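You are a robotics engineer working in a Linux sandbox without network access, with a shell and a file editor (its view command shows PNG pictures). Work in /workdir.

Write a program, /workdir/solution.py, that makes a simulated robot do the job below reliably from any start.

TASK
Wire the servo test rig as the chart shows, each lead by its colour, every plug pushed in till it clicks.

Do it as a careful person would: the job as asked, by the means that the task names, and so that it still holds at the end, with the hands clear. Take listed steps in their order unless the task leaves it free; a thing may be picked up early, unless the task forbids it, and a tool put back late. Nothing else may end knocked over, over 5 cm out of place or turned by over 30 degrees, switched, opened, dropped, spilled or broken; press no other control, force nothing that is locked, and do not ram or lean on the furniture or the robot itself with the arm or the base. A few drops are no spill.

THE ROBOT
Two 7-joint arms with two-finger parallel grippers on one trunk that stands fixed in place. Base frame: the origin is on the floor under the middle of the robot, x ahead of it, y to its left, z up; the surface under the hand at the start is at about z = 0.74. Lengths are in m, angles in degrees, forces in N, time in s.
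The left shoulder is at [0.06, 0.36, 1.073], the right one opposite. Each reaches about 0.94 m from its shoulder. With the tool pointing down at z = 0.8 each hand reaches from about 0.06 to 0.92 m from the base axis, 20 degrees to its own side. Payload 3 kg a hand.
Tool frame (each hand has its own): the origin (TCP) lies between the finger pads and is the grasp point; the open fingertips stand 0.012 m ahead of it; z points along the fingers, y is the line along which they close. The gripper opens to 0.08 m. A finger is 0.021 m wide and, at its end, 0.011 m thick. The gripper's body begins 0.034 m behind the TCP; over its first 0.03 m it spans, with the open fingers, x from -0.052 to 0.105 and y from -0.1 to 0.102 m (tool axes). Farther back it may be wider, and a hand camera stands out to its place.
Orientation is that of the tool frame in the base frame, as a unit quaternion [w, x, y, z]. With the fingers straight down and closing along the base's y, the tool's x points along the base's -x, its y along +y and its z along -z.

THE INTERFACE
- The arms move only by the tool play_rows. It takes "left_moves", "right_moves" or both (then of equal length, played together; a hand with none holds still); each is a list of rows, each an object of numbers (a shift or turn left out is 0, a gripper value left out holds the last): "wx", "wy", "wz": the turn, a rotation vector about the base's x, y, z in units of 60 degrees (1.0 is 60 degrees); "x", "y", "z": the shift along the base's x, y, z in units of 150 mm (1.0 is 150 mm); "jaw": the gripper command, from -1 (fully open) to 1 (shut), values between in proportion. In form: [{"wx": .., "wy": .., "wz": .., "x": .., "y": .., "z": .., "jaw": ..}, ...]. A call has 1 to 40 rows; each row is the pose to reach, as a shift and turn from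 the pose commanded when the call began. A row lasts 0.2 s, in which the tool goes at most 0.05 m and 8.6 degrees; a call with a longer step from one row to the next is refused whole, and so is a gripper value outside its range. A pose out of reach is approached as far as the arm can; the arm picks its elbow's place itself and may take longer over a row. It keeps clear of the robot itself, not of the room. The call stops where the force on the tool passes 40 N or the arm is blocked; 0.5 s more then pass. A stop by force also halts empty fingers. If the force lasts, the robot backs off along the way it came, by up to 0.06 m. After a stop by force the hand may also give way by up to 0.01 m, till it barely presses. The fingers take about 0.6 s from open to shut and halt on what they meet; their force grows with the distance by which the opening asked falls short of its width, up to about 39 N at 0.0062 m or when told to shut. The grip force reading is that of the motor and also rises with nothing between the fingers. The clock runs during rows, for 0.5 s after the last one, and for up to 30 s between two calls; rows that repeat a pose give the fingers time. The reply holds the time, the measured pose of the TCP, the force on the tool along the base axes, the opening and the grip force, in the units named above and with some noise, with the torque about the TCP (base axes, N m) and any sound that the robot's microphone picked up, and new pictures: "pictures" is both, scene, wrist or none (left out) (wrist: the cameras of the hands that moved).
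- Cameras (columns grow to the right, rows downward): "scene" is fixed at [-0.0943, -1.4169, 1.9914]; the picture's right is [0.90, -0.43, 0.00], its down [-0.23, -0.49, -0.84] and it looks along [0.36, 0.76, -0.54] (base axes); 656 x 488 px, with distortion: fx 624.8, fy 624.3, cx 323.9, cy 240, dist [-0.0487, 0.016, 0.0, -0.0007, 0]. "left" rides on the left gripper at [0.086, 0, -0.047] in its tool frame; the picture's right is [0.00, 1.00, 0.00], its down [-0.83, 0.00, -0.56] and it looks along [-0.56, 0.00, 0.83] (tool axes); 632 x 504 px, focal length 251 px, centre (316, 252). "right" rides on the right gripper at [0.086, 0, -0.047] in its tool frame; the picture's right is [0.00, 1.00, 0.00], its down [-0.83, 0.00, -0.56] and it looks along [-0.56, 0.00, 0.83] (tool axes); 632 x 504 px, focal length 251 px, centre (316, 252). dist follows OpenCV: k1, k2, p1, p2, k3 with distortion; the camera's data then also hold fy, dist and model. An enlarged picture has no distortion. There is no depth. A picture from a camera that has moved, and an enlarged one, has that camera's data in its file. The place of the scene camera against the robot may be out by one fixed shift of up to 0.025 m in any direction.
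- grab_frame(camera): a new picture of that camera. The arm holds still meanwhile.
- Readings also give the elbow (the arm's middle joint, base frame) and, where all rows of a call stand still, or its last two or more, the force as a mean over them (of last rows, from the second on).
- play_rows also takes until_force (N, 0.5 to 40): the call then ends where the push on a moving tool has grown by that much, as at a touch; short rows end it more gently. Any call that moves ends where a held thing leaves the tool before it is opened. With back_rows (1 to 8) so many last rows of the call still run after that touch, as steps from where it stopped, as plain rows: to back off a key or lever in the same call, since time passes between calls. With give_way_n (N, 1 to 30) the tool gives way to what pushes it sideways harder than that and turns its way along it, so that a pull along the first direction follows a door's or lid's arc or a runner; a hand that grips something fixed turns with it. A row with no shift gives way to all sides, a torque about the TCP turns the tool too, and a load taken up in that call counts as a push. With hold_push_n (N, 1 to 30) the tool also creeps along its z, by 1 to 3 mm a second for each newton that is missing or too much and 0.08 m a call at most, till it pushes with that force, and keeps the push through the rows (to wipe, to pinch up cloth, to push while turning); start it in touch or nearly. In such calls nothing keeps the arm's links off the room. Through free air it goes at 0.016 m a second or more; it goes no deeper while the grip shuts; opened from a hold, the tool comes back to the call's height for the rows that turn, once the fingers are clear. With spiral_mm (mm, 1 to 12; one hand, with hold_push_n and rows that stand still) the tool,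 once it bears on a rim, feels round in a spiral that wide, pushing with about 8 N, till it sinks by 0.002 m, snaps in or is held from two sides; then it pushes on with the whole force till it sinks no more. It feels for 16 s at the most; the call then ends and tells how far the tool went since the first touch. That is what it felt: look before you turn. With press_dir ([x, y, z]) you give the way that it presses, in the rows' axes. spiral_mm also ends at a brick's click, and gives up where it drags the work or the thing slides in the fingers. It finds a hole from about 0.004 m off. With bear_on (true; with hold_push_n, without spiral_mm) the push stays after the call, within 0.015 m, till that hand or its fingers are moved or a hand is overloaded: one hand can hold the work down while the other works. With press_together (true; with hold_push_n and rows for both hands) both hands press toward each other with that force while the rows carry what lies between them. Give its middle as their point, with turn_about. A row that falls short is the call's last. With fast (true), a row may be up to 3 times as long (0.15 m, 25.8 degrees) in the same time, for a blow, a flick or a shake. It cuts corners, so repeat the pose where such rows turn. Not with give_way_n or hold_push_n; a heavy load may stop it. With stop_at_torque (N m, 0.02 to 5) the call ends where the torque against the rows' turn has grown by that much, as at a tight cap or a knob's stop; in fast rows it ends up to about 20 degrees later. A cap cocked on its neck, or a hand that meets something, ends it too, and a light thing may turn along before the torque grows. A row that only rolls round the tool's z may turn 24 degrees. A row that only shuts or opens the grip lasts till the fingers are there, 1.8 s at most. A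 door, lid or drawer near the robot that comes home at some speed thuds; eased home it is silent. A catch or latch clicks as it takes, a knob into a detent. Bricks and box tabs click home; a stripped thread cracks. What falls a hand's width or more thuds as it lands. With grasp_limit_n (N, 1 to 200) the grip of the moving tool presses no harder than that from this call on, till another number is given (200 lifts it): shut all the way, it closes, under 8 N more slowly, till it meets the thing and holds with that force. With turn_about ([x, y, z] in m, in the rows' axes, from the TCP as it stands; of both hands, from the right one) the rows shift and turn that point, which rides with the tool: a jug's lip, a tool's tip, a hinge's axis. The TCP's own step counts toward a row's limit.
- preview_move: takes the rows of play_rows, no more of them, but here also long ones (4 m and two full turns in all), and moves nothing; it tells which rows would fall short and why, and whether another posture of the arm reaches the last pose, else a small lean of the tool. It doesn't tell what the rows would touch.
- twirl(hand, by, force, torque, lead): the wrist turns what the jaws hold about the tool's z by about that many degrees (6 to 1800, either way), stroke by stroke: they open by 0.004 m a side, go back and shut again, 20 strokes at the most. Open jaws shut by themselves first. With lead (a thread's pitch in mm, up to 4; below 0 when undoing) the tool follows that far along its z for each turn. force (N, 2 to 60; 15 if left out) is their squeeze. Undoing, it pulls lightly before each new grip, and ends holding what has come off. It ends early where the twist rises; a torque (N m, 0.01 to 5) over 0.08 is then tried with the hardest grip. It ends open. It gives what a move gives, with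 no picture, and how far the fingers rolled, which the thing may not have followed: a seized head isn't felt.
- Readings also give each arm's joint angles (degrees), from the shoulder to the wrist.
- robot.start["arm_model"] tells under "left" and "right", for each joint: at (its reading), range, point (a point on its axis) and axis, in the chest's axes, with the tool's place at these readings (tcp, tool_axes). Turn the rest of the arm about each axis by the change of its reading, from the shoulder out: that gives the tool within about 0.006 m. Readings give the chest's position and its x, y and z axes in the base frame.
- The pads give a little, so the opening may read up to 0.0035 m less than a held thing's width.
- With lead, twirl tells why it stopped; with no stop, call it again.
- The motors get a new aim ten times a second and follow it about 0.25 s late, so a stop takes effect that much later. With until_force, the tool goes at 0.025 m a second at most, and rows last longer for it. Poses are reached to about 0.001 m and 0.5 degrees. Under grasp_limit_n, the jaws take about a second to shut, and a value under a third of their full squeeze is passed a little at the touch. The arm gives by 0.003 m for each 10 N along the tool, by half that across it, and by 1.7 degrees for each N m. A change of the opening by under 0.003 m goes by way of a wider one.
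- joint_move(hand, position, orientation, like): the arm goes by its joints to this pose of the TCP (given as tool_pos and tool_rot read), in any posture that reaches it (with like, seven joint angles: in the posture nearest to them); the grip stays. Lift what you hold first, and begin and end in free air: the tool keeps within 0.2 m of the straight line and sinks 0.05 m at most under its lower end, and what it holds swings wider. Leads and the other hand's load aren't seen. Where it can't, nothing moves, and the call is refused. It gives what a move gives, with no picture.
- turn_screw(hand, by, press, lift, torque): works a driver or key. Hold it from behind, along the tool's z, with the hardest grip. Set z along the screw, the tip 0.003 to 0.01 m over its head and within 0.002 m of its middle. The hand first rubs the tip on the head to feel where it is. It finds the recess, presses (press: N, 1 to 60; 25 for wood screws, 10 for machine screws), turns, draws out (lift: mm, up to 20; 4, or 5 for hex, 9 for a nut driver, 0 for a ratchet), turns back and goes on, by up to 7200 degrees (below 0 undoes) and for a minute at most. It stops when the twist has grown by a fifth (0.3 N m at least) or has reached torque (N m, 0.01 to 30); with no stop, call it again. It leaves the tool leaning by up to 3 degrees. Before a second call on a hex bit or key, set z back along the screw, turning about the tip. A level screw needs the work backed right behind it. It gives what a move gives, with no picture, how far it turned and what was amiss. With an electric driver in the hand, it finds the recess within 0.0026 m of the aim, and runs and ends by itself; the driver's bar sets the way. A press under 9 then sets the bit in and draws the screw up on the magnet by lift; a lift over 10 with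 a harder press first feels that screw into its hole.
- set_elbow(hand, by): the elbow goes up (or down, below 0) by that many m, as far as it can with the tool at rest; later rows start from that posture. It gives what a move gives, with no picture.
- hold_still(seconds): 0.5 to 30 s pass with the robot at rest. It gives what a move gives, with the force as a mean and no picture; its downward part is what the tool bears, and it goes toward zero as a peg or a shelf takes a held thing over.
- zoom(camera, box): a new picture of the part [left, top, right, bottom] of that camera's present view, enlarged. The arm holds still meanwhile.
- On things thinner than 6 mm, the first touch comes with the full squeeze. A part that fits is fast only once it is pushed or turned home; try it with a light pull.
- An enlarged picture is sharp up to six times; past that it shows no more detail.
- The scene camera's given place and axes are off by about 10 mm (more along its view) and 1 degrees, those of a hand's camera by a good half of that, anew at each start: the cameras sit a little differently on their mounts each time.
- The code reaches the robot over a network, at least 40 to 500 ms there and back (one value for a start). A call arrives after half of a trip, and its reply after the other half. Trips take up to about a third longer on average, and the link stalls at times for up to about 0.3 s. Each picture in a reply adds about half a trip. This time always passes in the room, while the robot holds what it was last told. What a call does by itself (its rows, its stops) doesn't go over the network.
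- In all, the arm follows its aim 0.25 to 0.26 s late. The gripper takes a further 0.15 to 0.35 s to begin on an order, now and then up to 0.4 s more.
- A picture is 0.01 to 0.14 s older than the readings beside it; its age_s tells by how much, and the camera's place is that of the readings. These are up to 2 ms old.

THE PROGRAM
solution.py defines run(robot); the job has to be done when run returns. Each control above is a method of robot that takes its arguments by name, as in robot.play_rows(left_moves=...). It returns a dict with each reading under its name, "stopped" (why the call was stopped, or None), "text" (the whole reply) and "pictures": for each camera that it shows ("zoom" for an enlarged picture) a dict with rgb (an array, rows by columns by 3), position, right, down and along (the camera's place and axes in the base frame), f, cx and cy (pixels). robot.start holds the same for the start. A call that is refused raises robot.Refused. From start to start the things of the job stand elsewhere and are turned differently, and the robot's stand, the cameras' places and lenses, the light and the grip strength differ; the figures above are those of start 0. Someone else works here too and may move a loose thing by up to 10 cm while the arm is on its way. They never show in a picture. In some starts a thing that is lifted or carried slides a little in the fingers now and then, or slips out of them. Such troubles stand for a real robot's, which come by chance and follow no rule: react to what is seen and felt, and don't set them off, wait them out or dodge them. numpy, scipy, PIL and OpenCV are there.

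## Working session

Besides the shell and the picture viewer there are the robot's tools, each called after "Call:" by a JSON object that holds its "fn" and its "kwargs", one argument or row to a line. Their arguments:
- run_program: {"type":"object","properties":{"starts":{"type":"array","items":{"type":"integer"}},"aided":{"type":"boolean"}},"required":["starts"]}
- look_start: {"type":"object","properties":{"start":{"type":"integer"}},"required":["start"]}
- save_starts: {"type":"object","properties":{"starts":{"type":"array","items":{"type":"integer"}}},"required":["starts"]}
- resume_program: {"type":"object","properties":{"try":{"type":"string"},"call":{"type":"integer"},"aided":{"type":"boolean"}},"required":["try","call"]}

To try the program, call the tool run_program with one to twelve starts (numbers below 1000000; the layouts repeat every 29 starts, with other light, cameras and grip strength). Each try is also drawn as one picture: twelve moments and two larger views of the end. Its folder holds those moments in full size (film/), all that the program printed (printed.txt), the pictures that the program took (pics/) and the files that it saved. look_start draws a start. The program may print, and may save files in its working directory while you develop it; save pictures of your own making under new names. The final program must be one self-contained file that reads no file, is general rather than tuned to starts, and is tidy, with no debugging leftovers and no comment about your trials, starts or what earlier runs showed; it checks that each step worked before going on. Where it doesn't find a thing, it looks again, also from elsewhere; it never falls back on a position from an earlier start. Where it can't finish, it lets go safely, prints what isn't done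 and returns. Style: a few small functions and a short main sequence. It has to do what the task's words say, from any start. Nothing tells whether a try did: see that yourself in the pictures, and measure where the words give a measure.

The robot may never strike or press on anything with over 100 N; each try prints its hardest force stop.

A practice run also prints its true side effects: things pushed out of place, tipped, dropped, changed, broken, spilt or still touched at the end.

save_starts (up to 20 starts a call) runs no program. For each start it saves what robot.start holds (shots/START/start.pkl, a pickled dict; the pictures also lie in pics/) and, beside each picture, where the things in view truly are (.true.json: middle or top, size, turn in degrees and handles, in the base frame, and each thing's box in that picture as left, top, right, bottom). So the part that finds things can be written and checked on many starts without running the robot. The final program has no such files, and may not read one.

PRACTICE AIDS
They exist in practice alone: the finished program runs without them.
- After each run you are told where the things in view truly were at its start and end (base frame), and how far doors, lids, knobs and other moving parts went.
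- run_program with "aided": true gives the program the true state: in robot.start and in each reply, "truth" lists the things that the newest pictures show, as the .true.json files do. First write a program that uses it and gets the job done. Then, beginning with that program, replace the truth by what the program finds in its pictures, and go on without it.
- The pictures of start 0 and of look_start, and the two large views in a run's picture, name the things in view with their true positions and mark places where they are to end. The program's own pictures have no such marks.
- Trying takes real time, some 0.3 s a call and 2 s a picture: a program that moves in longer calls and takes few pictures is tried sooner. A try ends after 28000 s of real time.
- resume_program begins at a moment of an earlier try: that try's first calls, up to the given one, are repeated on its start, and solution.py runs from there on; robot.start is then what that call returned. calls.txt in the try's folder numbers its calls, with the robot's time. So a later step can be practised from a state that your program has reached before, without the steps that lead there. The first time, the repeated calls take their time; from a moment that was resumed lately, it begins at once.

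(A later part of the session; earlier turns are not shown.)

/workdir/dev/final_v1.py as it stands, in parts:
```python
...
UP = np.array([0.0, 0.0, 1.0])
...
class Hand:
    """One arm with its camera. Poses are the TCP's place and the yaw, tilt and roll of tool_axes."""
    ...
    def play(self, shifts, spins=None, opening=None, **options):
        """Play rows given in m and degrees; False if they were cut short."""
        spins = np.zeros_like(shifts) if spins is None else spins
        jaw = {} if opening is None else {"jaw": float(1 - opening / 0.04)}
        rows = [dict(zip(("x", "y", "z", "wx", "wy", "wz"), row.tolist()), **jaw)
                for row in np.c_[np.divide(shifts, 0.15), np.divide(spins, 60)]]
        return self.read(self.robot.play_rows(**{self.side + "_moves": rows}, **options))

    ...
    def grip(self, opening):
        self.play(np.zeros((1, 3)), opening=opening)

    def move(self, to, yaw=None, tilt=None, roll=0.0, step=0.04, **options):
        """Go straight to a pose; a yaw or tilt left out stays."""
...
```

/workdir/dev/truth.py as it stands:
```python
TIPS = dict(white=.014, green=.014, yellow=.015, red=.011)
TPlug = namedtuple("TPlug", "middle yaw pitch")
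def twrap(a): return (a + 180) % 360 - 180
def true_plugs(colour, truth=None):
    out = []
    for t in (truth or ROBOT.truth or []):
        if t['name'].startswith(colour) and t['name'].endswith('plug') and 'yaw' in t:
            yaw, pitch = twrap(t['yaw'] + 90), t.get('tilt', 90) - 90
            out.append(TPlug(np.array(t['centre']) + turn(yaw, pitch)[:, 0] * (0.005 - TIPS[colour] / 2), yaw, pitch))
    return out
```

Call:
{"fn": "run_program", "kwargs": {
  "starts": [580,581,582,583,584,585,586,587,588,589,590,591]
}}

```text
start 580: the program ran to its end; ended at 527 s after 311 calls; force stops 0; side effects: none; picture: runs/023_start580/film.png
truly, at the start (base frame, m): yellow stop lead middle [0.569, 0.209, 0.743]; yellow stop plug middle [0.673, 0.199, 0.747], turned -110.0 degrees; yellow stop plug middle [0.656, 0.15, 0.747], turned -110.0 degrees; red power lead middle [0.54, 0.338, 0.743]; red power plug middle [0.636, 0.375, 0.747], turned -83.0 degrees; red power plug middle [0.642, 0.324, 0.747], turned -83.0 degrees; green bus lead middle [0.587, -0.11, 0.743]; green bus plug middle [0.669, -0.046, 0.747], turned -66.0 degrees; green bus plug middle [0.69, -0.093, 0.747], turned -66.0 degrees; white bus lead middle [0.605, 0.056, 0.743]; white bus plug middle [0.698, 0.104, 0.747], turned -77.0 degrees; white bus plug middle [0.71, 0.054, 0.747], turned -77.0 degrees; green trial ball middle [0.715, -0.295, 0.758], turned 90.0 degrees; red trial ball middle [0.715, -0.345, 0.758], turned 90.0 degrees; orange jaw middle [0.567, -0.386, 0.748], turned 120.0 degrees; white jaw middle [0.628, -0.387, 0.748], turned 120.0 degrees
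truly, at the end (base frame, m): yellow stop lead middle [0.663, 0.298, 0.762]; yellow stop plug middle [0.753, 0.385, 0.782], turned -90.0 degrees; yellow stop plug middle [0.753, 0.213, 0.782], turned -90.0 degrees; red power lead middle [0.657, 0.23, 0.762]; red power plug middle [0.751, 0.295, 0.782], turned -90.0 degrees; red power plug middle [0.751, 0.166, 0.782], turned -91.0 degrees; green bus lead middle [0.663, 0.027, 0.766]; green bus plug middle [0.752, 0.117, 0.782], turned -90.0 degrees; green bus plug middle [0.752, -0.063, 0.782], turned -90.0 degrees; white bus lead middle [0.66, -0.029, 0.763]; white bus plug middle [0.752, 0.047, 0.782], turned -90.0 degrees; white bus plug middle [0.753, -0.107, 0.782], turned -90.0 degrees; orange jaw middle [0.567, -0.386, 0.748], turned 120.0 degrees; white jaw middle [0.628, -0.387, 0.748], turned 120.0 degrees; red trial ball middle [0.715, -0.345, 0.758], turned 90.0 degrees; yellow trial ball middle [0.715, -0.395, 0.758], turned 90.0 degrees

start 581: the program ran to its end; ended at 498 s after 305 calls; force stops 0; side effects: none; picture: runs/023_start581/film.png
truly, at the start (base frame, m): yellow stop lead middle [0.578, 0.179, 0.743]; yellow stop plug middle [0.666, 0.235, 0.747], turned -72.0 degrees; yellow stop plug middle [0.682, 0.185, 0.747], turned -72.0 degrees; red power lead middle [0.605, 0.33, 0.743]; red power plug middle [0.708, 0.332, 0.747], turned -104.0 degrees; red power plug middle [0.696, 0.281, 0.747], turned -104.0 degrees; green bus lead middle [0.561, -0.119, 0.743]; green bus plug middle [0.661, -0.085, 0.747], turned -86.0 degrees; green bus plug middle [0.665, -0.137, 0.747], turned -86.0 degrees; white bus lead middle [0.579, 0.009, 0.743]; white bus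 plug middle [0.68, 0.035, 0.747], turned -90.0 degrees; white bus plug middle [0.68, -0.017, 0.747], turned -90.0 degrees; green trial ball middle [0.715, -0.345, 0.758], turned 90.0 degrees; red trial ball middle [0.715, -0.395, 0.758], turned 90.0 degrees; white jaw middle [0.628, -0.437, 0.748], turned 120.0 degrees; orange jaw middle [0.567, -0.436, 0.748], turned 120.0 degrees
truly, at the end (base frame, m): yellow stop lead middle [0.664, 0.248, 0.762]; yellow stop plug middle [0.753, 0.335, 0.782], turned -90.0 degrees; yellow stop plug middle [0.753, 0.163, 0.782], turned -90.0 degrees; red power lead middle [0.657, 0.181, 0.762]; red power plug middle [0.751, 0.245, 0.782], turned -90.0 degrees; red power plug middle [0.751, 0.115, 0.782], turned -90.0 degrees; green bus lead middle [0.663, -0.022, 0.765]; green bus plug middle [0.752, 0.067, 0.782], turned -90.0 degrees; green bus plug middle [0.752, -0.113, 0.781], turned -90.0 degrees; white bus lead middle [0.66, -0.079, 0.763]; white bus plug middle [0.752, -0.003, 0.782], turned -90.0 degrees; white bus plug middle [0.753, -0.157, 0.782], turned -90.0 degrees; orange jaw middle [0.567, -0.436, 0.748], turned 120.0 degrees; white jaw middle [0.628, -0.437, 0.748], turned 120.0 degrees; green trial ball middle [0.715, -0.345, 0.758], turned 90.0 degrees; red trial ball middle [0.715, -0.395, 0.758], turned 90.0 degrees

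start 582: the program ran to its end; ended at 562 s after 334 calls; force stops 0; side effects: none; picture: runs/023_start582/film.png
truly, at the start (base frame, m): yellow stop lead middle [0.611, 0.223, 0.743]; yellow stop plug middle [0.7, 0.277, 0.747], turned -73.0 degrees; yellow stop plug middle [0.715, 0.227, 0.747], turned -73.0 degrees; red power lead middle [0.543, 0.357, 0.743]; red power plug middle [0.643, 0.331, 0.747], turned -119.0 degrees; red power plug middle [0.617, 0.286, 0.747], turned -119.0 degrees; green bus lead middle [0.582, -0.104, 0.743]; green bus plug middle [0.662, -0.037, 0.747], turned -64.0 degrees; green bus plug middle [0.685, -0.084, 0.747], turned -64.0 degrees; white bus lead middle [0.58, 0.022, 0.743]; white bus plug middle [0.659, 0.091, 0.747], turned -63.0 degrees; white bus plug middle [0.683, 0.045, 0.747], turned -63.0 degrees; green trial ball middle [0.715, -0.295, 0.758], turned 90.0 degrees; orange jaw middle [0.566, -0.386, 0.748], turned 120.0 degrees; red trial ball middle [0.715, -0.345, 0.758], turned 90.0 degrees; white jaw middle [0.628, -0.387, 0.748], turned 120.0 degrees
truly, at the end (base frame, m): yellow stop lead middle [0.664, 0.297, 0.762]; yellow stop plug middle [0.753, 0.385, 0.782], turned -90.0 degrees; yellow stop plug middle [0.753, 0.213, 0.782], turned -90.0 degrees; red power lead middle [0.657, 0.229, 0.763]; red power plug middle [0.751, 0.295, 0.782], turned -90.0 degrees; red power plug middle [0.751, 0.165, 0.782], turned -90.0 degrees; green bus lead middle [0.663, 0.027, 0.765]; green bus plug middle [0.752, 0.117, 0.782], turned -90.0 degrees; green bus plug middle [0.752, -0.063, 0.782], turned -90.0 degrees; white bus lead middle [0.661, -0.033, 0.762]; white bus plug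 middle [0.753, 0.047, 0.782], turned -90.0 degrees; white bus plug middle [0.752, -0.107, 0.782], turned -90.0 degrees; orange jaw middle [0.566, -0.386, 0.748], turned 120.0 degrees; white jaw middle [0.628, -0.387, 0.748], turned 120.0 degrees; red trial ball middle [0.715, -0.345, 0.758], turned 90.0 degrees; yellow trial ball middle [0.715, -0.395, 0.758], turned 90.0 degrees

start 583: the program ran to its end; ended at 534 s after 307 calls; force stops 0; side effects: none; picture: runs/023_start583/film.png
truly, at the start (base frame, m): yellow stop lead middle [0.591, 0.05, 0.743]; yellow stop plug middle [0.677, 0.109, 0.747], turned -70.0 degrees; yellow stop plug middle [0.695, 0.061, 0.747], turned -70.0 degrees; red power lead middle [0.554, 0.293, 0.743]; red power plug middle [0.655, 0.273, 0.747], turned -116.0 degrees; red power plug middle [0.632, 0.226, 0.747], turned -116.0 degrees; green bus lead middle [0.594, -0.213, 0.743]; green bus plug middle [0.672, -0.143, 0.747], turned -62.0 degrees; green bus plug middle [0.696, -0.189, 0.747], turned -62.0 degrees; white bus lead middle [0.56, -0.043, 0.743]; white bus plug middle [0.66, -0.014, 0.747], turned -88.0 degrees; white bus plug middle [0.662, -0.066, 0.747], turned -88.0 degrees; green trial ball middle [0.715, -0.395, 0.758], turned 90.0 degrees
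truly, at the end (base frame, m): yellow stop lead middle [0.664, 0.198, 0.762]; yellow stop plug middle [0.753, 0.285, 0.782], turned -90.0 degrees; yellow stop plug middle [0.753, 0.113, 0.782], turned -90.0 degrees; red power lead middle [0.657, 0.13, 0.763]; red power plug middle [0.751, 0.195, 0.782], turned -90.0 degrees; red power plug middle [0.751, 0.065, 0.782], turned -90.0 degrees; green bus lead middle [0.663, -0.073, 0.766]; green bus plug middle [0.752, 0.017, 0.782], turned -90.0 degrees; green bus plug middle [0.753, -0.163, 0.782], turned -90.0 degrees; white bus lead middle [0.66, -0.129, 0.763]; white bus plug middle [0.752, -0.053, 0.782], turned -90.0 degrees; white bus plug middle [0.753, -0.207, 0.782], turned -90.0 degrees; orange jaw middle [0.567, -0.486, 0.748], turned 120.0 degrees; white jaw middle [0.628, -0.487, 0.748], turned 120.0 degrees; green trial ball middle [0.715, -0.395, 0.758], turned 90.0 degrees; red trial ball middle [0.715, -0.445, 0.758], turned 90.0 degrees

start 584: the program ran to its end; ended at 601 s after 301 calls; force stops 0; side effects: none; picture: runs/023_start584/film.png
truly, at the start (base frame, m): yellow stop lead middle [0.605, 0.154, 0.743]; yellow stop plug middle [0.709, 0.149, 0.747], turned -107.0 degrees; yellow stop plug middle [0.694, 0.099, 0.747], turned -107.0 degrees; red power lead middle [0.564, 0.228, 0.743]; red power plug middle [0.665, 0.249, 0.747], turned -93.0 degrees; red power plug middle [0.663, 0.197, 0.747], turned -93.0 degrees; green bus lead middle [0.53, -0.153, 0.743]; green bus plug middle [0.619, -0.098, 0.747], turned -73.0 degrees; green bus plug middle [0.634, -0.148, 0.747], turned -73.0 degrees; white bus lead middle [0.556, -0.002, 0.743]; white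 bus plug middle [0.661, 0.006, 0.747], turned -100.0 degrees; white bus plug middle [0.652, -0.045, 0.747], turned -100.0 degrees; green trial ball middle [0.715, -0.395, 0.758], turned 90.0 degrees; red trial ball middle [0.715, -0.445, 0.758], turned 90.0 degrees; orange jaw middle [0.567, -0.486, 0.748], turned 120.0 degrees
truly, at the end (base frame, m): yellow stop lead middle [0.663, 0.198, 0.762]; yellow stop plug middle [0.753, 0.285, 0.782], turned -90.0 degrees; yellow stop plug middle [0.753, 0.113, 0.782], turned -90.0 degrees; red power lead middle [0.657, 0.13, 0.762]; red power plug middle [0.751, 0.195, 0.782], turned -90.0 degrees; red power plug middle [0.751, 0.065, 0.782], turned -90.0 degrees; green bus lead middle [0.663, -0.072, 0.766]; green bus plug middle [0.753, 0.017, 0.782], turned -90.0 degrees; green bus plug middle [0.753, -0.163, 0.782], turned -90.0 degrees; white bus lead middle [0.66, -0.129, 0.763]; white bus plug middle [0.752, -0.053, 0.782], turned -90.0 degrees; white bus plug middle [0.753, -0.207, 0.782], turned -90.0 degrees; orange jaw middle [0.567, -0.486, 0.748], turned 120.0 degrees; white jaw middle [0.628, -0.487, 0.748], turned 120.0 degrees; green trial ball middle [0.715, -0.395, 0.758], turned 90.0 degrees; red trial ball middle [0.715, -0.445, 0.758], turned 90.0 degrees

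start 585: the program ran to its end; ended at 497 s after 301 calls; force stops 0; side effects: none; picture: runs/023_start585/film.png
truly, at the start (base frame, m): yellow stop lead middle [0.562, 0.123, 0.743]; yellow stop plug middle [0.666, 0.115, 0.747], turned -109.0 degrees; yellow stop plug middle [0.65, 0.066, 0.747], turned -109.0 degrees; red power lead middle [0.621, 0.3, 0.743]; red power plug middle [0.717, 0.263, 0.747], turned -126.0 degrees; red power plug middle [0.686, 0.221, 0.747], turned -126.0 degrees; green bus lead middle [0.486, -0.056, 0.743]; green bus plug middle [0.586, -0.027, 0.747], turned -88.0 degrees; green bus plug middle [0.588, -0.079, 0.747], turned -88.0 degrees; white bus lead middle [0.597, -0.036, 0.743]; white bus plug middle [0.698, -0.04, 0.747], turned -102.0 degrees; white bus plug middle [0.688, -0.091, 0.747], turned -102.0 degrees; green trial ball middle [0.715, -0.395, 0.758], turned 90.0 degrees; red trial ball middle [0.715, -0.445, 0.758], turned 90.0 degrees; orange jaw middle [0.567, -0.486, 0.748], turned 120.0 degrees; white jaw middle [0.628, -0.487, 0.748], turned 120.0 degrees
truly, at the end (base frame, m): yellow stop lead middle [0.663, 0.197, 0.762]; yellow stop plug middle [0.752, 0.285, 0.781], turned -90.0 degrees; yellow stop plug middle [0.753, 0.113, 0.782], turned -90.0 degrees; red power lead middle [0.657, 0.13, 0.763]; red power plug middle [0.751, 0.195, 0.782], turned -90.0 degrees; red power plug middle [0.751, 0.065, 0.782], turned -90.0 degrees; green bus lead middle [0.663, -0.072, 0.765]; green bus plug middle [0.752, 0.017, 0.782], turned -90.0 degrees; green bus plug middle [0.753, -0.163, 0.782], turned -90.0 degrees; white bus lead middle [0.661, -0.125, 0.763]; white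 bus plug middle [0.752, -0.053, 0.782], turned -90.0 degrees; white bus plug middle [0.753, -0.206, 0.782], turned -90.0 degrees; orange jaw middle [0.567, -0.486, 0.748], turned 120.0 degrees; white jaw middle [0.628, -0.487, 0.748], turned 120.0 degrees; green trial ball middle [0.715, -0.395, 0.758], turned 90.0 degrees; red trial ball middle [0.715, -0.445, 0.758], turned 90.0 degrees

start 586: the program ran to its end; ended at 526 s after 313 calls; force stops 0; side effects: none; picture: runs/023_start586/film.png
truly, at the start (base frame, m): yellow stop lead middle [0.572, 0.176, 0.743]; yellow stop plug middle [0.669, 0.215, 0.747], turned -82.0 degrees; yellow stop plug middle [0.676, 0.164, 0.747], turned -82.0 degrees; red power lead middle [0.615, 0.334, 0.743]; red power plug middle [0.708, 0.378, 0.747], turned -79.0 degrees; red power plug middle [0.718, 0.327, 0.747], turned -79.0 degrees; green bus lead middle [0.598, -0.06, 0.743]; green bus plug middle [0.7, -0.082, 0.747], turned -116.0 degrees; green bus plug middle [0.677, -0.129, 0.747], turned -116.0 degrees; white bus lead middle [0.601, 0.037, 0.743]; white bus plug middle [0.705, 0.029, 0.747], turned -109.0 degrees; white bus plug middle [0.689, -0.021, 0.747], turned -109.0 degrees
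truly, at the end (base frame, m): yellow stop lead middle [0.663, 0.247, 0.761]; yellow stop plug middle [0.753, 0.335, 0.782], turned -90.0 degrees; yellow stop plug middle [0.753, 0.163, 0.782], turned -90.0 degrees; red power lead middle [0.657, 0.179, 0.763]; red power plug middle [0.751, 0.245, 0.782], turned -90.0 degrees; red power plug middle [0.751, 0.115, 0.782], turned -90.0 degrees; green bus lead middle [0.663, -0.022, 0.765]; green bus plug middle [0.753, 0.067, 0.782], turned -90.0 degrees; green bus plug middle [0.753, -0.113, 0.782], turned -90.0 degrees; white bus lead middle [0.66, -0.079, 0.763]; white bus plug middle [0.752, -0.003, 0.782], turned -90.0 degrees; white bus plug middle [0.753, -0.157, 0.782], turned -90.0 degrees; orange jaw middle [0.566, -0.436, 0.748], turned 120.0 degrees; white jaw middle [0.628, -0.437, 0.748], turned 120.0 degrees; green trial ball middle [0.715, -0.345, 0.758], turned 90.0 degrees; red trial ball middle [0.715, -0.395, 0.758], turned 90.0 degrees

start 587: the program ran to its end; ended at 616 s after 302 calls; force stops 0; side effects: none; picture: runs/023_start587/film.png
truly, at the start (base frame, m): yellow stop lead middle [0.614, 0.108, 0.743]; yellow stop plug middle [0.715, 0.132, 0.747], turned -91.0 degrees; yellow stop plug middle [0.714, 0.08, 0.747], turned -91.0 degrees; red power lead middle [0.532, 0.231, 0.743]; red power plug middle [0.635, 0.234, 0.747], turned -103.0 degrees; red power plug middle [0.623, 0.183, 0.747], turned -103.0 degrees; green bus lead middle [0.619, -0.119, 0.743]; green bus plug middle [0.718, -0.086, 0.747], turned -86.0 degrees; green bus plug middle [0.722, -0.138, 0.747], turned -86.0 degrees; white bus lead middle [0.558, 0.024, 0.743]; white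 bus plug middle [0.66, 0.043, 0.747], turned -94.0 degrees; white bus plug middle [0.657, -0.009, 0.747], turned -94.0 degrees; green trial ball middle [0.715, -0.395, 0.758], turned 90.0 degrees; red trial ball middle [0.715, -0.445, 0.758], turned 90.0 degrees
truly, at the end (base frame, m): yellow stop lead middle [0.664, 0.198, 0.762]; yellow stop plug middle [0.753, 0.285, 0.782], turned -90.0 degrees; yellow stop plug middle [0.753, 0.113, 0.782], turned -90.0 degrees; red power lead middle [0.657, 0.129, 0.763]; red power plug middle [0.751, 0.195, 0.782], turned -90.0 degrees; red power plug middle [0.751, 0.065, 0.782], turned -90.0 degrees; green bus lead middle [0.663, -0.072, 0.766]; green bus plug middle [0.752, 0.017, 0.782], turned -90.0 degrees; green bus plug middle [0.752, -0.163, 0.782], turned -90.0 degrees; white bus lead middle [0.66, -0.129, 0.763]; white bus plug middle [0.752, -0.053, 0.782], turned -90.0 degrees; white bus plug middle [0.753, -0.207, 0.782], turned -90.0 degrees; orange jaw middle [0.567, -0.486, 0.748], turned 120.0 degrees; white jaw middle [0.628, -0.487, 0.748], turned 120.0 degrees; green trial ball middle [0.715, -0.395, 0.758], turned 90.0 degrees; red trial ball middle [0.715, -0.445, 0.758], turned 90.0 degrees

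start 588: the program ran to its end; ended at 616 s after 308 calls; force stops 0; side effects: none; picture: runs/023_start588/film.png
truly, at the start (base frame, m): yellow stop lead middle [0.567, 0.166, 0.743]; yellow stop plug middle [0.671, 0.166, 0.747], turned -105.0 degrees; yellow stop plug middle [0.658, 0.116, 0.747], turned -105.0 degrees; red power lead middle [0.616, 0.251, 0.743]; red power plug middle [0.709, 0.295, 0.747], turned -79.0 degrees; red power plug middle [0.719, 0.244, 0.747], turned -79.0 degrees; green bus lead middle [0.585, -0.114, 0.743]; green bus plug middle [0.689, -0.115, 0.747], turned -105.0 degrees; green bus plug middle [0.676, -0.165, 0.747], turned -105.0 degrees; white bus lead middle [0.536, 0.048, 0.743]; white bus plug middle [0.638, 0.07, 0.747], turned -92.0 degrees; white bus plug middle [0.636, 0.018, 0.747], turned -92.0 degrees
truly, at the end (base frame, m): yellow stop lead middle [0.664, 0.2, 0.762]; yellow stop plug middle [0.753, 0.285, 0.782], turned -90.0 degrees; yellow stop plug middle [0.753, 0.113, 0.782], turned -90.0 degrees; red power lead middle [0.657, 0.129, 0.763]; red power plug middle [0.751, 0.195, 0.782], turned -90.0 degrees; red power plug middle [0.751, 0.065, 0.782], turned -90.0 degrees; green bus lead middle [0.663, -0.072, 0.765]; green bus plug middle [0.752, 0.017, 0.782], turned -90.0 degrees; green bus plug middle [0.753, -0.163, 0.782], turned -90.0 degrees; white bus lead middle [0.66, -0.129, 0.762]; white bus plug middle [0.752, -0.053, 0.782], turned -90.0 degrees; white bus plug middle [0.753, -0.207, 0.782], turned -90.0 degrees; orange jaw middle [0.567, -0.486, 0.748], turned 120.0 degrees; white jaw middle [0.628, -0.487, 0.748], turned 120.0 degrees; green trial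 ball middle [0.715, -0.395, 0.758], turned 90.0 degrees; red trial ball middle [0.715, -0.445, 0.758], turned 90.0 degrees

start 589: the program ran to its end; ended at 608 s after 307 calls; force stops 0; side effects: none; picture: runs/023_start589/film.png
truly, at the start (base frame, m): yellow stop lead middle [0.566, 0.12, 0.743]; yellow stop plug middle [0.659, 0.168, 0.747], turned -77.0 degrees; yellow stop plug middle [0.671, 0.118, 0.747], turned -77.0 degrees; red power lead middle [0.565, 0.264, 0.743]; red power plug middle [0.649, 0.324, 0.747], turned -69.0 degrees; red power plug middle [0.668, 0.276, 0.747], turned -69.0 degrees; green bus lead middle [0.509, -0.006, 0.744]; green bus plug middle [0.61, 0.021, 0.748], turned -90.0 degrees; green bus plug middle [0.611, -0.031, 0.747], turned -90.0 degrees; white bus lead middle [0.616, 0.019, 0.743]; white bus plug middle [0.717, 0.047, 0.747], turned -89.0 degrees; white bus plug middle [0.718, -0.005, 0.747], turned -89.0 degrees; green trial ball middle [0.715, -0.345, 0.758], turned 90.0 degrees; red trial ball middle [0.715, -0.395, 0.758], turned 90.0 degrees; yellow trial ball middle [0.715, -0.445, 0.758], turned 90.0 degrees; white jaw middle [0.628, -0.437, 0.748], turned 120.0 degrees
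truly, at the end (base frame, m): yellow stop lead middle [0.664, 0.248, 0.762]; yellow stop plug middle [0.753, 0.335, 0.782], turned -90.0 degrees; yellow stop plug middle [0.753, 0.163, 0.782], turned -90.0 degrees; red power lead middle [0.657, 0.179, 0.762]; red power plug middle [0.751, 0.245, 0.782], turned -90.0 degrees; red power plug middle [0.751, 0.115, 0.782], turned -90.0 degrees; green bus lead middle [0.663, -0.023, 0.766]; green bus plug middle [0.753, 0.067, 0.782], turned -90.0 degrees; green bus plug middle [0.752, -0.113, 0.782], turned -90.0 degrees; white bus lead middle [0.66, -0.079, 0.763]; white bus plug middle [0.752, -0.003, 0.782], turned -90.0 degrees; white bus plug middle [0.752, -0.157, 0.782], turned -90.0 degrees; orange jaw middle [0.566, -0.436, 0.748], turned 120.0 degrees; white jaw middle [0.628, -0.437, 0.748], turned 120.0 degrees; green trial ball middle [0.715, -0.345, 0.758], turned 90.0 degrees; red trial ball middle [0.715, -0.395, 0.758], turned 90.0 degrees

start 590: the program ran to its end; ended at 554 s after 305 calls; force stops 0; side effects: none; picture: runs/023_start590/film.png
truly, at the start (base frame, m): yellow stop lead middle [0.59, 0.173, 0.743]; yellow stop plug middle [0.693, 0.155, 0.747], turned -115.0 degrees; yellow stop plug middle [0.672, 0.108, 0.747], turned -115.0 degrees; red power lead middle [0.569, 0.303, 0.743]; red power plug middle [0.671, 0.294, 0.747], turned -110.0 degrees; red power plug middle [0.653, 0.245, 0.747], turned -110.0 degrees; green bus lead middle [0.533, -0.059, 0.743]; green bus plug middle [0.633, -0.091, 0.747], turned -122.0 degrees; green bus plug middle [0.605, -0.135, 0.747], turned -122.0 degrees; white bus lead middle [0.583, 0.033, 0.743]; white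 bus plug middle [0.683, 0.061, 0.747], turned -88.0 degrees; white bus plug middle [0.684, 0.009, 0.747], turned -88.0 degrees; green trial ball middle [0.715, -0.395, 0.758], turned 90.0 degrees; red trial ball middle [0.715, -0.445, 0.758], turned 90.0 degrees; white jaw middle [0.628, -0.487, 0.748], turned 120.0 degrees; yellow trial ball middle [0.715, -0.495, 0.758], turned 90.0 degrees
truly, at the end (base frame, m): yellow stop lead middle [0.663, 0.201, 0.761]; yellow stop plug middle [0.753, 0.285, 0.782], turned -89.0 degrees; yellow stop plug middle [0.753, 0.113, 0.782], turned -90.0 degrees; red power lead middle [0.657, 0.13, 0.762]; red power plug middle [0.751, 0.195, 0.782], turned -90.0 degrees; red power plug middle [0.751, 0.065, 0.782], turned -90.0 degrees; green bus lead middle [0.663, -0.072, 0.766]; green bus plug middle [0.753, 0.017, 0.782], turned -90.0 degrees; green bus plug middle [0.753, -0.162, 0.782], turned -90.0 degrees; white bus lead middle [0.66, -0.129, 0.763]; white bus plug middle [0.752, -0.053, 0.782], turned -90.0 degrees; white bus plug middle [0.752, -0.206, 0.782], turned -90.0 degrees; orange jaw middle [0.567, -0.486, 0.748], turned 120.0 degrees; white jaw middle [0.628, -0.487, 0.748], turned 120.0 degrees; green trial ball middle [0.715, -0.395, 0.758], turned 90.0 degrees; red trial ball middle [0.715, -0.445, 0.758], turned 90.0 degrees

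start 591: the program ran to its end; ended at 511 s after 311 calls; force stops 0; side effects: none; picture: runs/023_start591/film.png
truly, at the start (base frame, m): yellow stop lead middle [0.563, 0.066, 0.743]; yellow stop plug middle [0.664, 0.095, 0.747], turned -88.0 degrees; yellow stop plug middle [0.665, 0.043, 0.747], turned -88.0 degrees; red power lead middle [0.542, 0.281, 0.743]; red power plug middle [0.641, 0.251, 0.747], turned -122.0 degrees; red power plug middle [0.613, 0.206, 0.747], turned -122.0 degrees; green bus lead middle [0.587, -0.219, 0.743]; green bus plug middle [0.679, -0.17, 0.747], turned -76.0 degrees; green bus plug middle [0.691, -0.22, 0.747], turned -76.0 degrees; white bus lead middle [0.583, -0.079, 0.743]; white bus plug middle [0.68, -0.042, 0.747], turned -83.0 degrees; white bus plug middle [0.686, -0.093, 0.747], turned -83.0 degrees; green trial ball middle [0.715, -0.395, 0.758], turned 90.0 degrees
truly, at the end (base frame, m): yellow stop lead middle [0.663, 0.198, 0.762]; yellow stop plug middle [0.753, 0.285, 0.782], turned -89.0 degrees; yellow stop plug middle [0.753, 0.113, 0.782], turned -90.0 degrees; red power lead middle [0.657, 0.128, 0.763]; red power plug middle [0.75, 0.194, 0.782], turned -87.0 degrees; red power plug middle [0.751, 0.065, 0.782], turned -90.0 degrees; green bus lead middle [0.663, -0.073, 0.765]; green bus plug middle [0.752, 0.017, 0.782], turned -90.0 degrees; green bus plug middle [0.753, -0.163, 0.782], turned -90.0 degrees; white bus lead middle [0.66, -0.129, 0.763]; white bus plug middle [0.752, -0.053, 0.782], turned -90.0 degrees; white bus plug middle [0.753, -0.207, 0.782], turned -90.0 degrees; orange jaw middle [0.567, -0.486, 0.748], turned 120.0 degrees; white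 jaw middle [0.628, -0.487, 0.748], turned 120.0 degrees; green trial ball middle [0.715, -0.395, 0.758], turned 90.0 degrees; red trial ball middle [0.715, -0.445, 0.758], turned 90.0 degrees
```

```bash
cd /workdir; ls runs/023_start591; head -c 1200 runs/023_start591/calls.txt; echo; grep -n "spiral" runs/023_start591/calls.txt | cut -c1-420; for d in runs/023_start*; do echo $d $(wc -c < $d/printed.txt) pushes $(grep -c spiral $d/calls.txt) $(grep -ci "snap\|click" $d/calls.txt) $(grep -ci "leant\|blocked\|left the\|slip\|thud" $d/calls.txt); done
```

```text
calls.txt
film
film.png
pics
printed.txt
solution.py
1 2.0 s play_rows
2 4.2 s play_rows
3 4.3 s grab_frame
4 5.8 s play_rows
5 5.9 s grab_frame
6 7.8 s play_rows
7 7.9 s grab_frame
8 9.7 s play_rows
9 9.8 s grab_frame
10 11.4 s play_rows
11 11.5 s grab_frame
12 13.2 s play_rows
13 13.2 s grab_frame
14 15.1 s play_rows
15 15.2 s grab_frame
16 17.2 s play_rows
17 20.2 s play_rows
18 22.7 s play_rows
19 22.8 s grab_frame
20 24.4 s play_rows
21 24.4 s grab_frame
22 26.3 s play_rows
23 26.4 s grab_frame
24 28.2 s play_rows
25 28.3 s grab_frame
26 30.0 s play_rows
27 30.1 s grab_frame
28 31.7 s play_rows
29 31.8 s grab_frame
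30 33.6 s play_rows
31 33.7 s grab_frame
32 37.4 s play_rows
33 37.5 s grab_frame
34 40.0 s zoom
35 41.2 s play_rows
36 41.3 s grab_frame
37 45.9 s play_rows
38 46.0 s zoom
39 47.4 s play_rows
40 49.2 s play_rows
41 50.8 s play_rows
42 52.0 s play_rows
43 60.8 s play_rows
44 62.5 s play_rows
45 64.6 s play_rows
46 65.6 s play_rows
47 67.2 s play_rows
48 68.6 s play_rows
49 71.6 s play_rows
50 73.1 s joint_move
51 73.2 s grab_frame
52 78.1 s play_rows
53 78.2 s zoom
54 79.6 s play_rows
55 81.4 s play_rows
56 82.6 s play_rows
57 83.7 s play_rows
58 89.3 s play_rows
59 91.7 s play_rows
60 93.3 s play_rows
61 94.5 s play_
runs/023_start580 0 pushes 0 0 0
runs/023_start581 0 pushes 0 0 0
runs/023_start582 0 pushes 0 0 0
runs/023_start583 0 pushes 0 0 0
runs/023_start584 0 pushes 0 0 0
runs/023_start585 0 pushes 0 0 0
runs/023_start586 0 pushes 0 0 0
runs/023_start587 0 pushes 0 0 0
runs/023_start588 0 pushes 0 0 0
runs/023_start589 0 pushes 0 0 0
runs/023_start590 0 pushes 0 0 0
runs/023_start591 0 pushes 0 0 0
```

View /workdir/runs/023_start591/film.png

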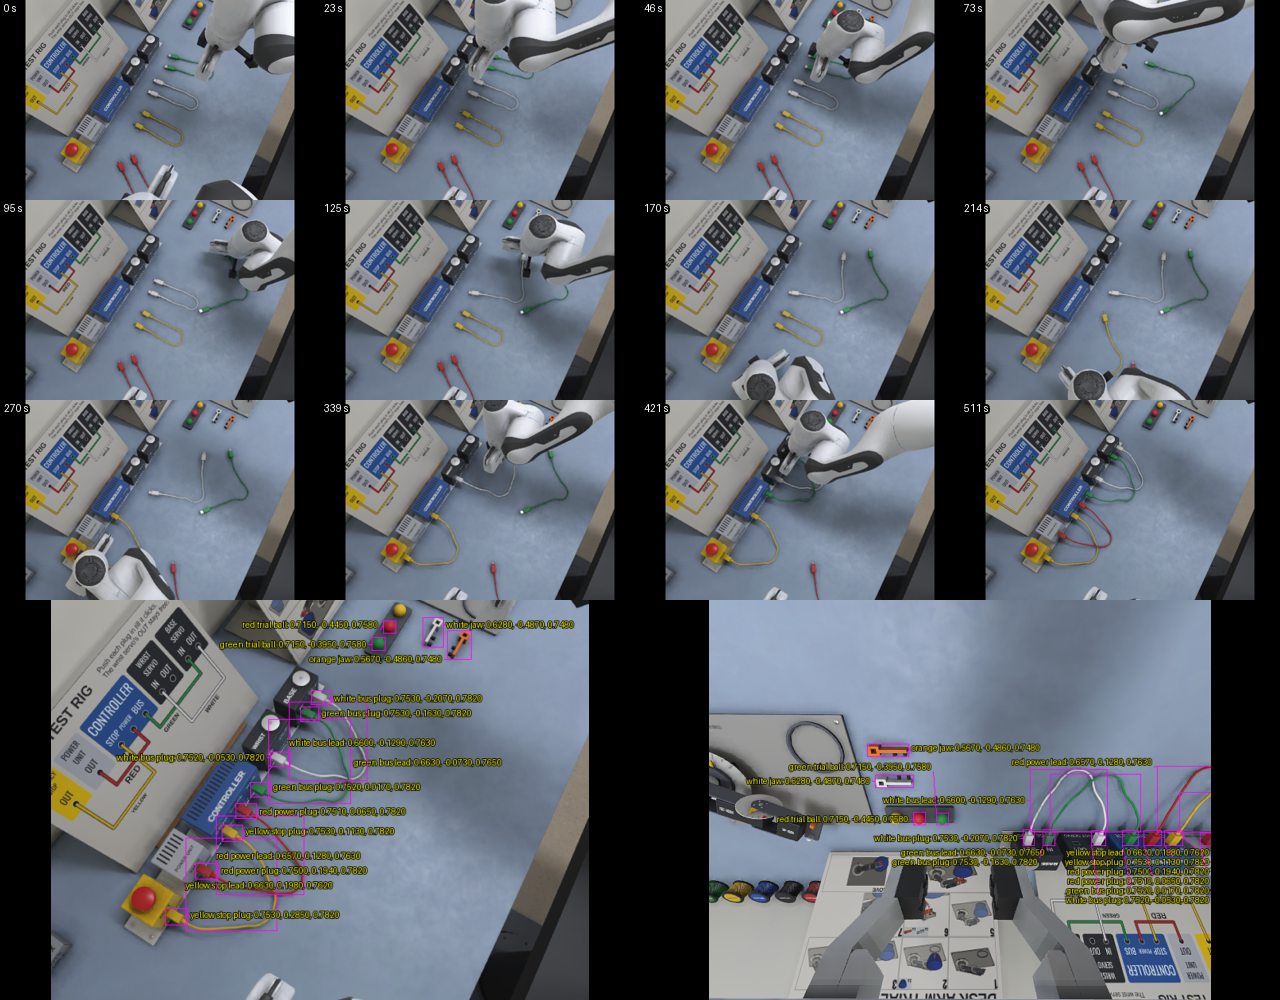

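```bash
cd /workdir && tail -32 runs/023_start591/calls.txt; ls runs/023_start591/pics | tail -8; cat dev/build.sh; ls dev
```

```text
280 464.0 s play_rows
281 464.1 s grab_frame
282 469.2 s play_rows
283 469.3 s zoom
284 470.6 s play_rows
285 472.4 s play_rows
286 473.6 s play_rows
287 474.8 s play_rows
288 475.8 s play_rows
289 479.6 s play_rows
290 479.6 s zoom
291 481.8 s play_rows
292 483.0 s play_rows
293 484.0 s play_rows
294 488.2 s play_rows
295 489.2 s play_rows
296 490.8 s play_rows
297 491.7 s play_rows
298 493.1 s play_rows
299 493.2 s zoom
300 494.4 s play_rows
301 494.5 s zoom
302 497.3 s play_rows
303 498.9 s joint_move
304 501.9 s play_rows
305 501.9 s zoom
306 503.3 s play_rows
307 503.4 s zoom
308 506.2 s play_rows
309 508.7 s play_rows
310 508.8 s zoom
311 511.4 s play_rows
345_zoom.json
345_zoom.png
349_zoom.json
349_zoom.png
351_zoom.json
351_zoom.png
354_zoom.json
354_zoom.png
#!/bin/bash
cd /workdir
python3 - "$@" <<'P'
import sys
parts=[open(f'src/{n}.py').read().strip('\n') for n in ('a_base','b_rig','d_see','c_hand','e_plan')]
s='\n\n\n'.join(parts)+'\n'
if sys.argv[1:]==['final']:
    s=''.join(l for l in s.splitlines(True) if not l.rstrip().endswith('# dev'))
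else:
    s+=''.join(open(f).read() for f in ['dev/truth.py']+sys.argv[1:]+['dev/proxy.py'])
compile(s,'solution.py','exec'); open('solution.py','w').write(s)
P
aided1.py
an.py
ba.pkl
ba.py
build.sh
c_hand_old.py
cal41.py
data.py
e1.py
e2.py
e3.py
e4.py
e5.py
e6.py
elb.py
end.py
faults.py
faults2.py
final_v1.py
fk.py
lib0.py
mont.py
mounts.pkl
moved.py
proxy.py
q.py
q2.py
q3.py
q4.py
src_018
stub_see.py
sv.py
t1.py
t2.py
t3.py
t4.py
t5.py
t6.py
tops.py
truth.py
x1.py
x2.py
x3.py
x4.py
```

```bash
cd /workdir && cat > solution.py <<'E'
def run(robot):
    print(robot.start["text"])
E
```

```text
(no output)
```

Call:
{"fn": "resume_program", "kwargs": {
  "try": "023_start591",
  "call": 294
}}

```text
start 591: the program ran to its end; ended at 482 s after 0 calls; force stops 0; side effects: rig red lead a is still touched; picture: runs/024_start591/film.png
truly, at the start (base frame, m): yellow stop lead middle [0.563, 0.066, 0.743]; yellow stop plug middle [0.664, 0.095, 0.747], turned -88.0 degrees; yellow stop plug middle [0.665, 0.043, 0.747], turned -88.0 degrees; red power lead middle [0.542, 0.281, 0.743]; red power plug middle [0.641, 0.251, 0.747], turned -122.0 degrees; red power plug middle [0.613, 0.206, 0.747], turned -122.0 degrees; green bus lead middle [0.587, -0.219, 0.743]; green bus plug middle [0.679, -0.17, 0.747], turned -76.0 degrees; green bus plug middle [0.691, -0.22, 0.747], turned -76.0 degrees; white bus lead middle [0.583, -0.079, 0.743]; white bus plug middle [0.68, -0.042, 0.747], turned -83.0 degrees; white bus plug middle [0.686, -0.093, 0.747], turned -83.0 degrees; green trial ball middle [0.715, -0.395, 0.758], turned 90.0 degrees
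truly, at the end (base frame, m): yellow stop lead middle [0.663, 0.198, 0.762]; yellow stop plug middle [0.753, 0.285, 0.782], turned -90.0 degrees; yellow stop plug middle [0.753, 0.113, 0.782], turned -90.0 degrees; red power lead middle [0.657, 0.13, 0.763]; red power plug middle [0.751, 0.195, 0.782], turned -90.0 degrees; red power plug middle [0.751, 0.066, 0.782], turned -91.0 degrees; green bus lead middle [0.663, -0.072, 0.766]; green bus plug middle [0.752, 0.017, 0.782], turned -90.0 degrees; green bus plug middle [0.751, -0.163, 0.782], turned -90.0 degrees; white bus lead middle [0.66, -0.129, 0.763]; white bus plug middle [0.752, -0.053, 0.782], turned -89.0 degrees; white bus plug middle [0.753, -0.207, 0.782], turned -90.0 degrees; nut pack middle [0.915, 0.455, 0.757], turned -92.0 degrees; orange jaw middle [0.567, -0.486, 0.748], turned 120.0 degrees; white jaw middle [0.628, -0.487, 0.748], turned 120.0 degrees; green trial ball middle [0.715, -0.395, 0.758], turned 90.0 degrees
clock: 481.5
left_tool_pos: [0.7437, 0.1955, 0.7905]
left_tool_rot: [0.138, 0.002, 0.99, -0.01]
left_force: [-0.4, -0.8, 1.7]
left_mean force: [-7.55, 0.19, 1.48]
left_torque: [-0.01, -0.03, -0.01]
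left_grip_width: 0.015
left_finger_force: 29.4
left_joint angles: [24.6, 45.5, -10.8, 101.3, 12.5, 18.6, 6.4]
left_elbow: [0.3229, 0.2547, 1.2371]
right_tool_pos: [0.5203, -0.3603, 1.0488]
right_tool_rot: [0.0, -0.002, 1.0, -0.001]
right_force: [1.1, 1.0, 0.0]
right_mean force: [0.02, 0.01, 0.1]
right_torque: [0.01, -0.02, -0.05]
right_grip_width: 0.03
right_finger_force: 0.1
right_joint angles: [-4.7, -13.5, 4.5, 137.0, 1.2, 56.4, -1.2]
right_elbow: [0.0637, -0.3559, 1.3975]
left joints allow a turn about the tool's z of: [260.0, -140.0]
the left tool went since the first touch: [0.0063, -0.0003, 0.0009]
chest position: [0.0001, 0.0001, 1.0729]
chest axes: [[1.0, 0.0, 0.0], [0.0, 1.0, 0.0], [0.0, 0.0, 1.0]]
heard: snap
stopped in row 10 (left hand): it sank and bears again, or is held from two sides; the commanded pose is now the measured one
```

```bash
cd /workdir && cp dev/final_v1.py solution.py; ls -t runs | head -2; cat runs/$(ls -t runs | head -1)/printed.txt
```

```text
024_start591
023_start582
clock: 481.5
left_tool_pos: [0.7437, 0.1955, 0.7905]
left_tool_rot: [0.138, 0.002, 0.99, -0.01]
left_force: [-0.4, -0.8, 1.7]
left_mean force: [-7.55, 0.19, 1.48]
left_torque: [-0.01, -0.03, -0.01]
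left_grip_width: 0.015
left_finger_force: 29.4
left_joint angles: [24.6, 45.5, -10.8, 101.3, 12.5, 18.6, 6.4]
left_elbow: [0.3229, 0.2547, 1.2371]
right_tool_pos: [0.5203, -0.3603, 1.0488]
right_tool_rot: [0.0, -0.002, 1.0, -0.001]
right_force: [1.1, 1.0, 0.0]
right_mean force: [0.02, 0.01, 0.1]
right_torque: [0.01, -0.02, -0.05]
right_grip_width: 0.03
right_finger_force: 0.1
right_joint angles: [-4.7, -13.5, 4.5, 137.0, 1.2, 56.4, -1.2]
right_elbow: [0.0637, -0.3559, 1.3975]
left joints allow a turn about the tool's z of: [260.0, -140.0]
the left tool went since the first touch: [0.0063, -0.0003, 0.0009]
chest position: [0.0001, 0.0001, 1.0729]
chest axes: [[1.0, 0.0, 0.0], [0.0, 1.0, 0.0], [0.0, 0.0, 1.0]]
heard: snap
stopped in row 10 (left hand): it sank and bears again, or is held from two sides; the commanded pose is now the measured one
```

```bash
cd /workdir && sed -n '1,/^def calibrate/p' dev/final_v1.py | head -n -1 > solution.py && cat >> solution.py <<'E'
def show(robot, tag):
    r = robot.grab_frame(camera="left")
    for t in r.get("truth", []):
        if "red power plug" in str(t.get("name", t)):
            print(tag, {k: v for k, v in t.items() if k != "box"} if isinstance(t, dict) else t)


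def run(robot):
    hand = Hand(robot, "left")
    show(robot, "before")
    tcp = np.array([0.7437, 0.1955, 0.7905])
    hand.move(tcp + 0.07 * UP, 0.0, 15.0, opening=0.03)
    hand.move(tcp, 0.0, 15.0, step=0.01)
    hand.grip(0.0)
    print("width", hand.width, hand.tcp, hand.force)
    for _ in range(12):
        hand.play(np.array([[-0.0007, 0, 0]] * 4))
        print(hand.tcp, hand.force, hand.clicked)
    show(robot, "after")
E
```

```text
(no output)
```

Call:
{"fn": "resume_program", "kwargs": {
  "try": "023_start591",
  "call": 298,
  "aided": true
}}

```text
start 591: the program ran to its end; ended at 509 s after 17 calls; force stops 0; side effects: rig red lead a is still touched; picture: runs/025_start591/film.png
truly, at the start (base frame, m): yellow stop lead middle [0.563, 0.066, 0.743]; yellow stop plug middle [0.664, 0.095, 0.747], turned -88.0 degrees; yellow stop plug middle [0.665, 0.043, 0.747], turned -88.0 degrees; red power lead middle [0.542, 0.281, 0.743]; red power plug middle [0.641, 0.251, 0.747], turned -122.0 degrees; red power plug middle [0.613, 0.206, 0.747], turned -122.0 degrees; green bus lead middle [0.587, -0.219, 0.743]; green bus plug middle [0.679, -0.17, 0.747], turned -76.0 degrees; green bus plug middle [0.691, -0.22, 0.747], turned -76.0 degrees; white bus lead middle [0.583, -0.079, 0.743]; white bus plug middle [0.68, -0.042, 0.747], turned -83.0 degrees; white bus plug middle [0.686, -0.093, 0.747], turned -83.0 degrees; green trial ball middle [0.715, -0.395, 0.758], turned 90.0 degrees
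truly, at the end (base frame, m): yellow stop lead middle [0.663, 0.198, 0.762]; yellow stop plug middle [0.753, 0.285, 0.782], turned -90.0 degrees; yellow stop plug middle [0.753, 0.113, 0.782], turned -90.0 degrees; red power lead middle [0.654, 0.128, 0.763]; red power plug middle [0.743, 0.195, 0.782], turned -90.0 degrees; red power plug middle [0.751, 0.066, 0.782], turned -91.0 degrees; green bus lead middle [0.663, -0.072, 0.766]; green bus plug middle [0.752, 0.017, 0.782], turned -90.0 degrees; green bus plug middle [0.751, -0.163, 0.782], turned -90.0 degrees; white bus lead middle [0.66, -0.129, 0.763]; white bus plug middle [0.752, -0.053, 0.782], turned -89.0 degrees; white bus plug middle [0.753, -0.207, 0.782], turned -90.0 degrees; nut pack middle [0.915, 0.455, 0.757], turned -92.0 degrees; orange jaw middle [0.567, -0.486, 0.748], turned 120.0 degrees; white jaw middle [0.628, -0.487, 0.748], turned 120.0 degrees; green trial ball middle [0.715, -0.395, 0.758], turned 90.0 degrees
before {'name': 'red power plug', 'centre': [0.751, 0.195, 0.782], 'size': [0.016, 0.015, 0.048], 'yaw': -90.0, 'tilt': 90, 'foot_top_z': [0.774, 0.79]}
before {'name': 'red power plug', 'centre': [0.751, 0.066, 0.782], 'size': [0.016, 0.015, 0.048], 'yaw': -91.0, 'tilt': 90, 'foot_top_z': [0.774, 0.79]}
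width 0.0152 [0.7434 0.1954 0.7901] [-1.5 -2.3  0. ]
[0.7434 0.1954 0.7901] [-1.5 -2.4  0.4] False
[0.7434 0.1954 0.7901] [ 2.  -1.9  0.6] False
[0.7434 0.1953 0.79  ] [ 4.6 -0.4 -0.1] False
[0.7434 0.1953 0.79  ] [ 3.6 -0.8  0.4] False
[0.7429 0.1954 0.7901] [ 7.1 -3.2 -0.9] False
[0.7429 0.1954 0.7901] [ 7.9 -4.   0.7] False
[0.7429 0.1956 0.79  ] [ 8.3 -3.7 -0.4] False
[0.7412 0.1956 0.7901] [ 8.1 -3.6  0. ] False
[0.741  0.1956 0.7901] [ 7.9 -3.6  0.1] False
[0.7379 0.1954 0.7898] [ 3.2 -2.4  0.6] False
[0.7379 0.1954 0.7898] [ 2.8 -2.6 -0.7] False
[0.7358 0.1955 0.79  ] [ 0.1 -4.  -0.7] False
after {'name': 'red power plug', 'centre': [0.743, 0.195, 0.782], 'size': [0.016, 0.015, 0.048], 'yaw': -90.0, 'tilt': 90, 'foot_top_z': [0.774, 0.79]}
after {'name': 'red power plug', 'centre': [0.751, 0.066, 0.782], 'size': [0.016, 0.015, 0.048], 'yaw': -91.0, 'tilt': 90, 'foot_top_z': [0.774, 0.79]}
```

```bash
cd /workdir && cp dev/final_v1.py solution.py; ls -t runs | head -1; cat runs/025*/printed.txt | cut -c1-330
```

```text
025_start591
before {'name': 'red power plug', 'centre': [0.751, 0.195, 0.782], 'size': [0.016, 0.015, 0.048], 'yaw': -90.0, 'tilt': 90, 'foot_top_z': [0.774, 0.79]}
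before {'name': 'red power plug', 'centre': [0.751, 0.066, 0.782], 'size': [0.016, 0.015, 0.048], 'yaw': -91.0, 'tilt': 90, 'foot_top_z': [0.774, 0.79]}
width 0.0152 [0.7434 0.1954 0.7901] [-1.5 -2.3  0. ]
[0.7434 0.1954 0.7901] [-1.5 -2.4  0.4] False
[0.7434 0.1954 0.7901] [ 2.  -1.9  0.6] False
[0.7434 0.1953 0.79  ] [ 4.6 -0.4 -0.1] False
[0.7434 0.1953 0.79  ] [ 3.6 -0.8  0.4] False
[0.7429 0.1954 0.7901] [ 7.1 -3.2 -0.9] False
[0.7429 0.1954 0.7901] [ 7.9 -4.   0.7] False
[0.7429 0.1956 0.79  ] [ 8.3 -3.7 -0.4] False
[0.7412 0.1956 0.7901] [ 8.1 -3.6  0. ] False
[0.741  0.1956 0.7901] [ 7.9 -3.6  0.1] False
[0.7379 0.1954 0.7898] [ 3.2 -2.4  0.6] False
[0.7379 0.1954 0.7898] [ 2.8 -2.6 -0.7] False
[0.7358 0.1955 0.79  ] [ 0.1 -4.  -0.7] False
after {'name': 'red power plug', 'centre': [0.743, 0.195, 0.782], 'size': [0.016, 0.015, 0.048], 'yaw': -90.0, 'tilt': 90, 'foot_top_z': [0.774, 0.79]}
after {'name': 'red power plug', 'centre': [0.751, 0.066, 0.782], 'size': [0.016, 0.015, 0.048], 'yaw': -91.0, 'tilt': 90, 'foot_top_z': [0.774, 0.79]}
```

```bash
cd /workdir && ls runs/023_start591/pics/*.png | tail -9; python3 - <<'E'
import glob,cv2,numpy as np
f=sorted(glob.glob('runs/023_start591/pics/*zoom.png'))[-7:]
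print(f)
ims=[cv2.imread(x) for x in (f[0],f[1],f[2],f[3],f[6])]
ims.append(cv2.imread(sorted(glob.glob('runs/023_start590/pics/*zoom.png'))[-4]))
cv2.imwrite('pics/m.png',np.vstack([np.hstack(ims[:3]),np.hstack(ims[3:])]))
E
```

```text
runs/023_start591/pics/321_zoom.png
runs/023_start591/pics/323_left.png
runs/023_start591/pics/326_zoom.png
runs/023_start591/pics/333_zoom.png
runs/023_start591/pics/342_zoom.png
runs/023_start591/pics/345_zoom.png
runs/023_start591/pics/349_zoom.png
runs/023_start591/pics/351_zoom.png
runs/023_start591/pics/354_zoom.png
['runs/023_start591/pics/326_zoom.png', 'runs/023_start591/pics/333_zoom.png', 'runs/023_start591/pics/342_zoom.png', 'runs/023_start591/pics/345_zoom.png', 'runs/023_start591/pics/349_zoom.png', 'runs/023_start591/pics/351_zoom.png', 'runs/023_start591/pics/354_zoom.png']
```

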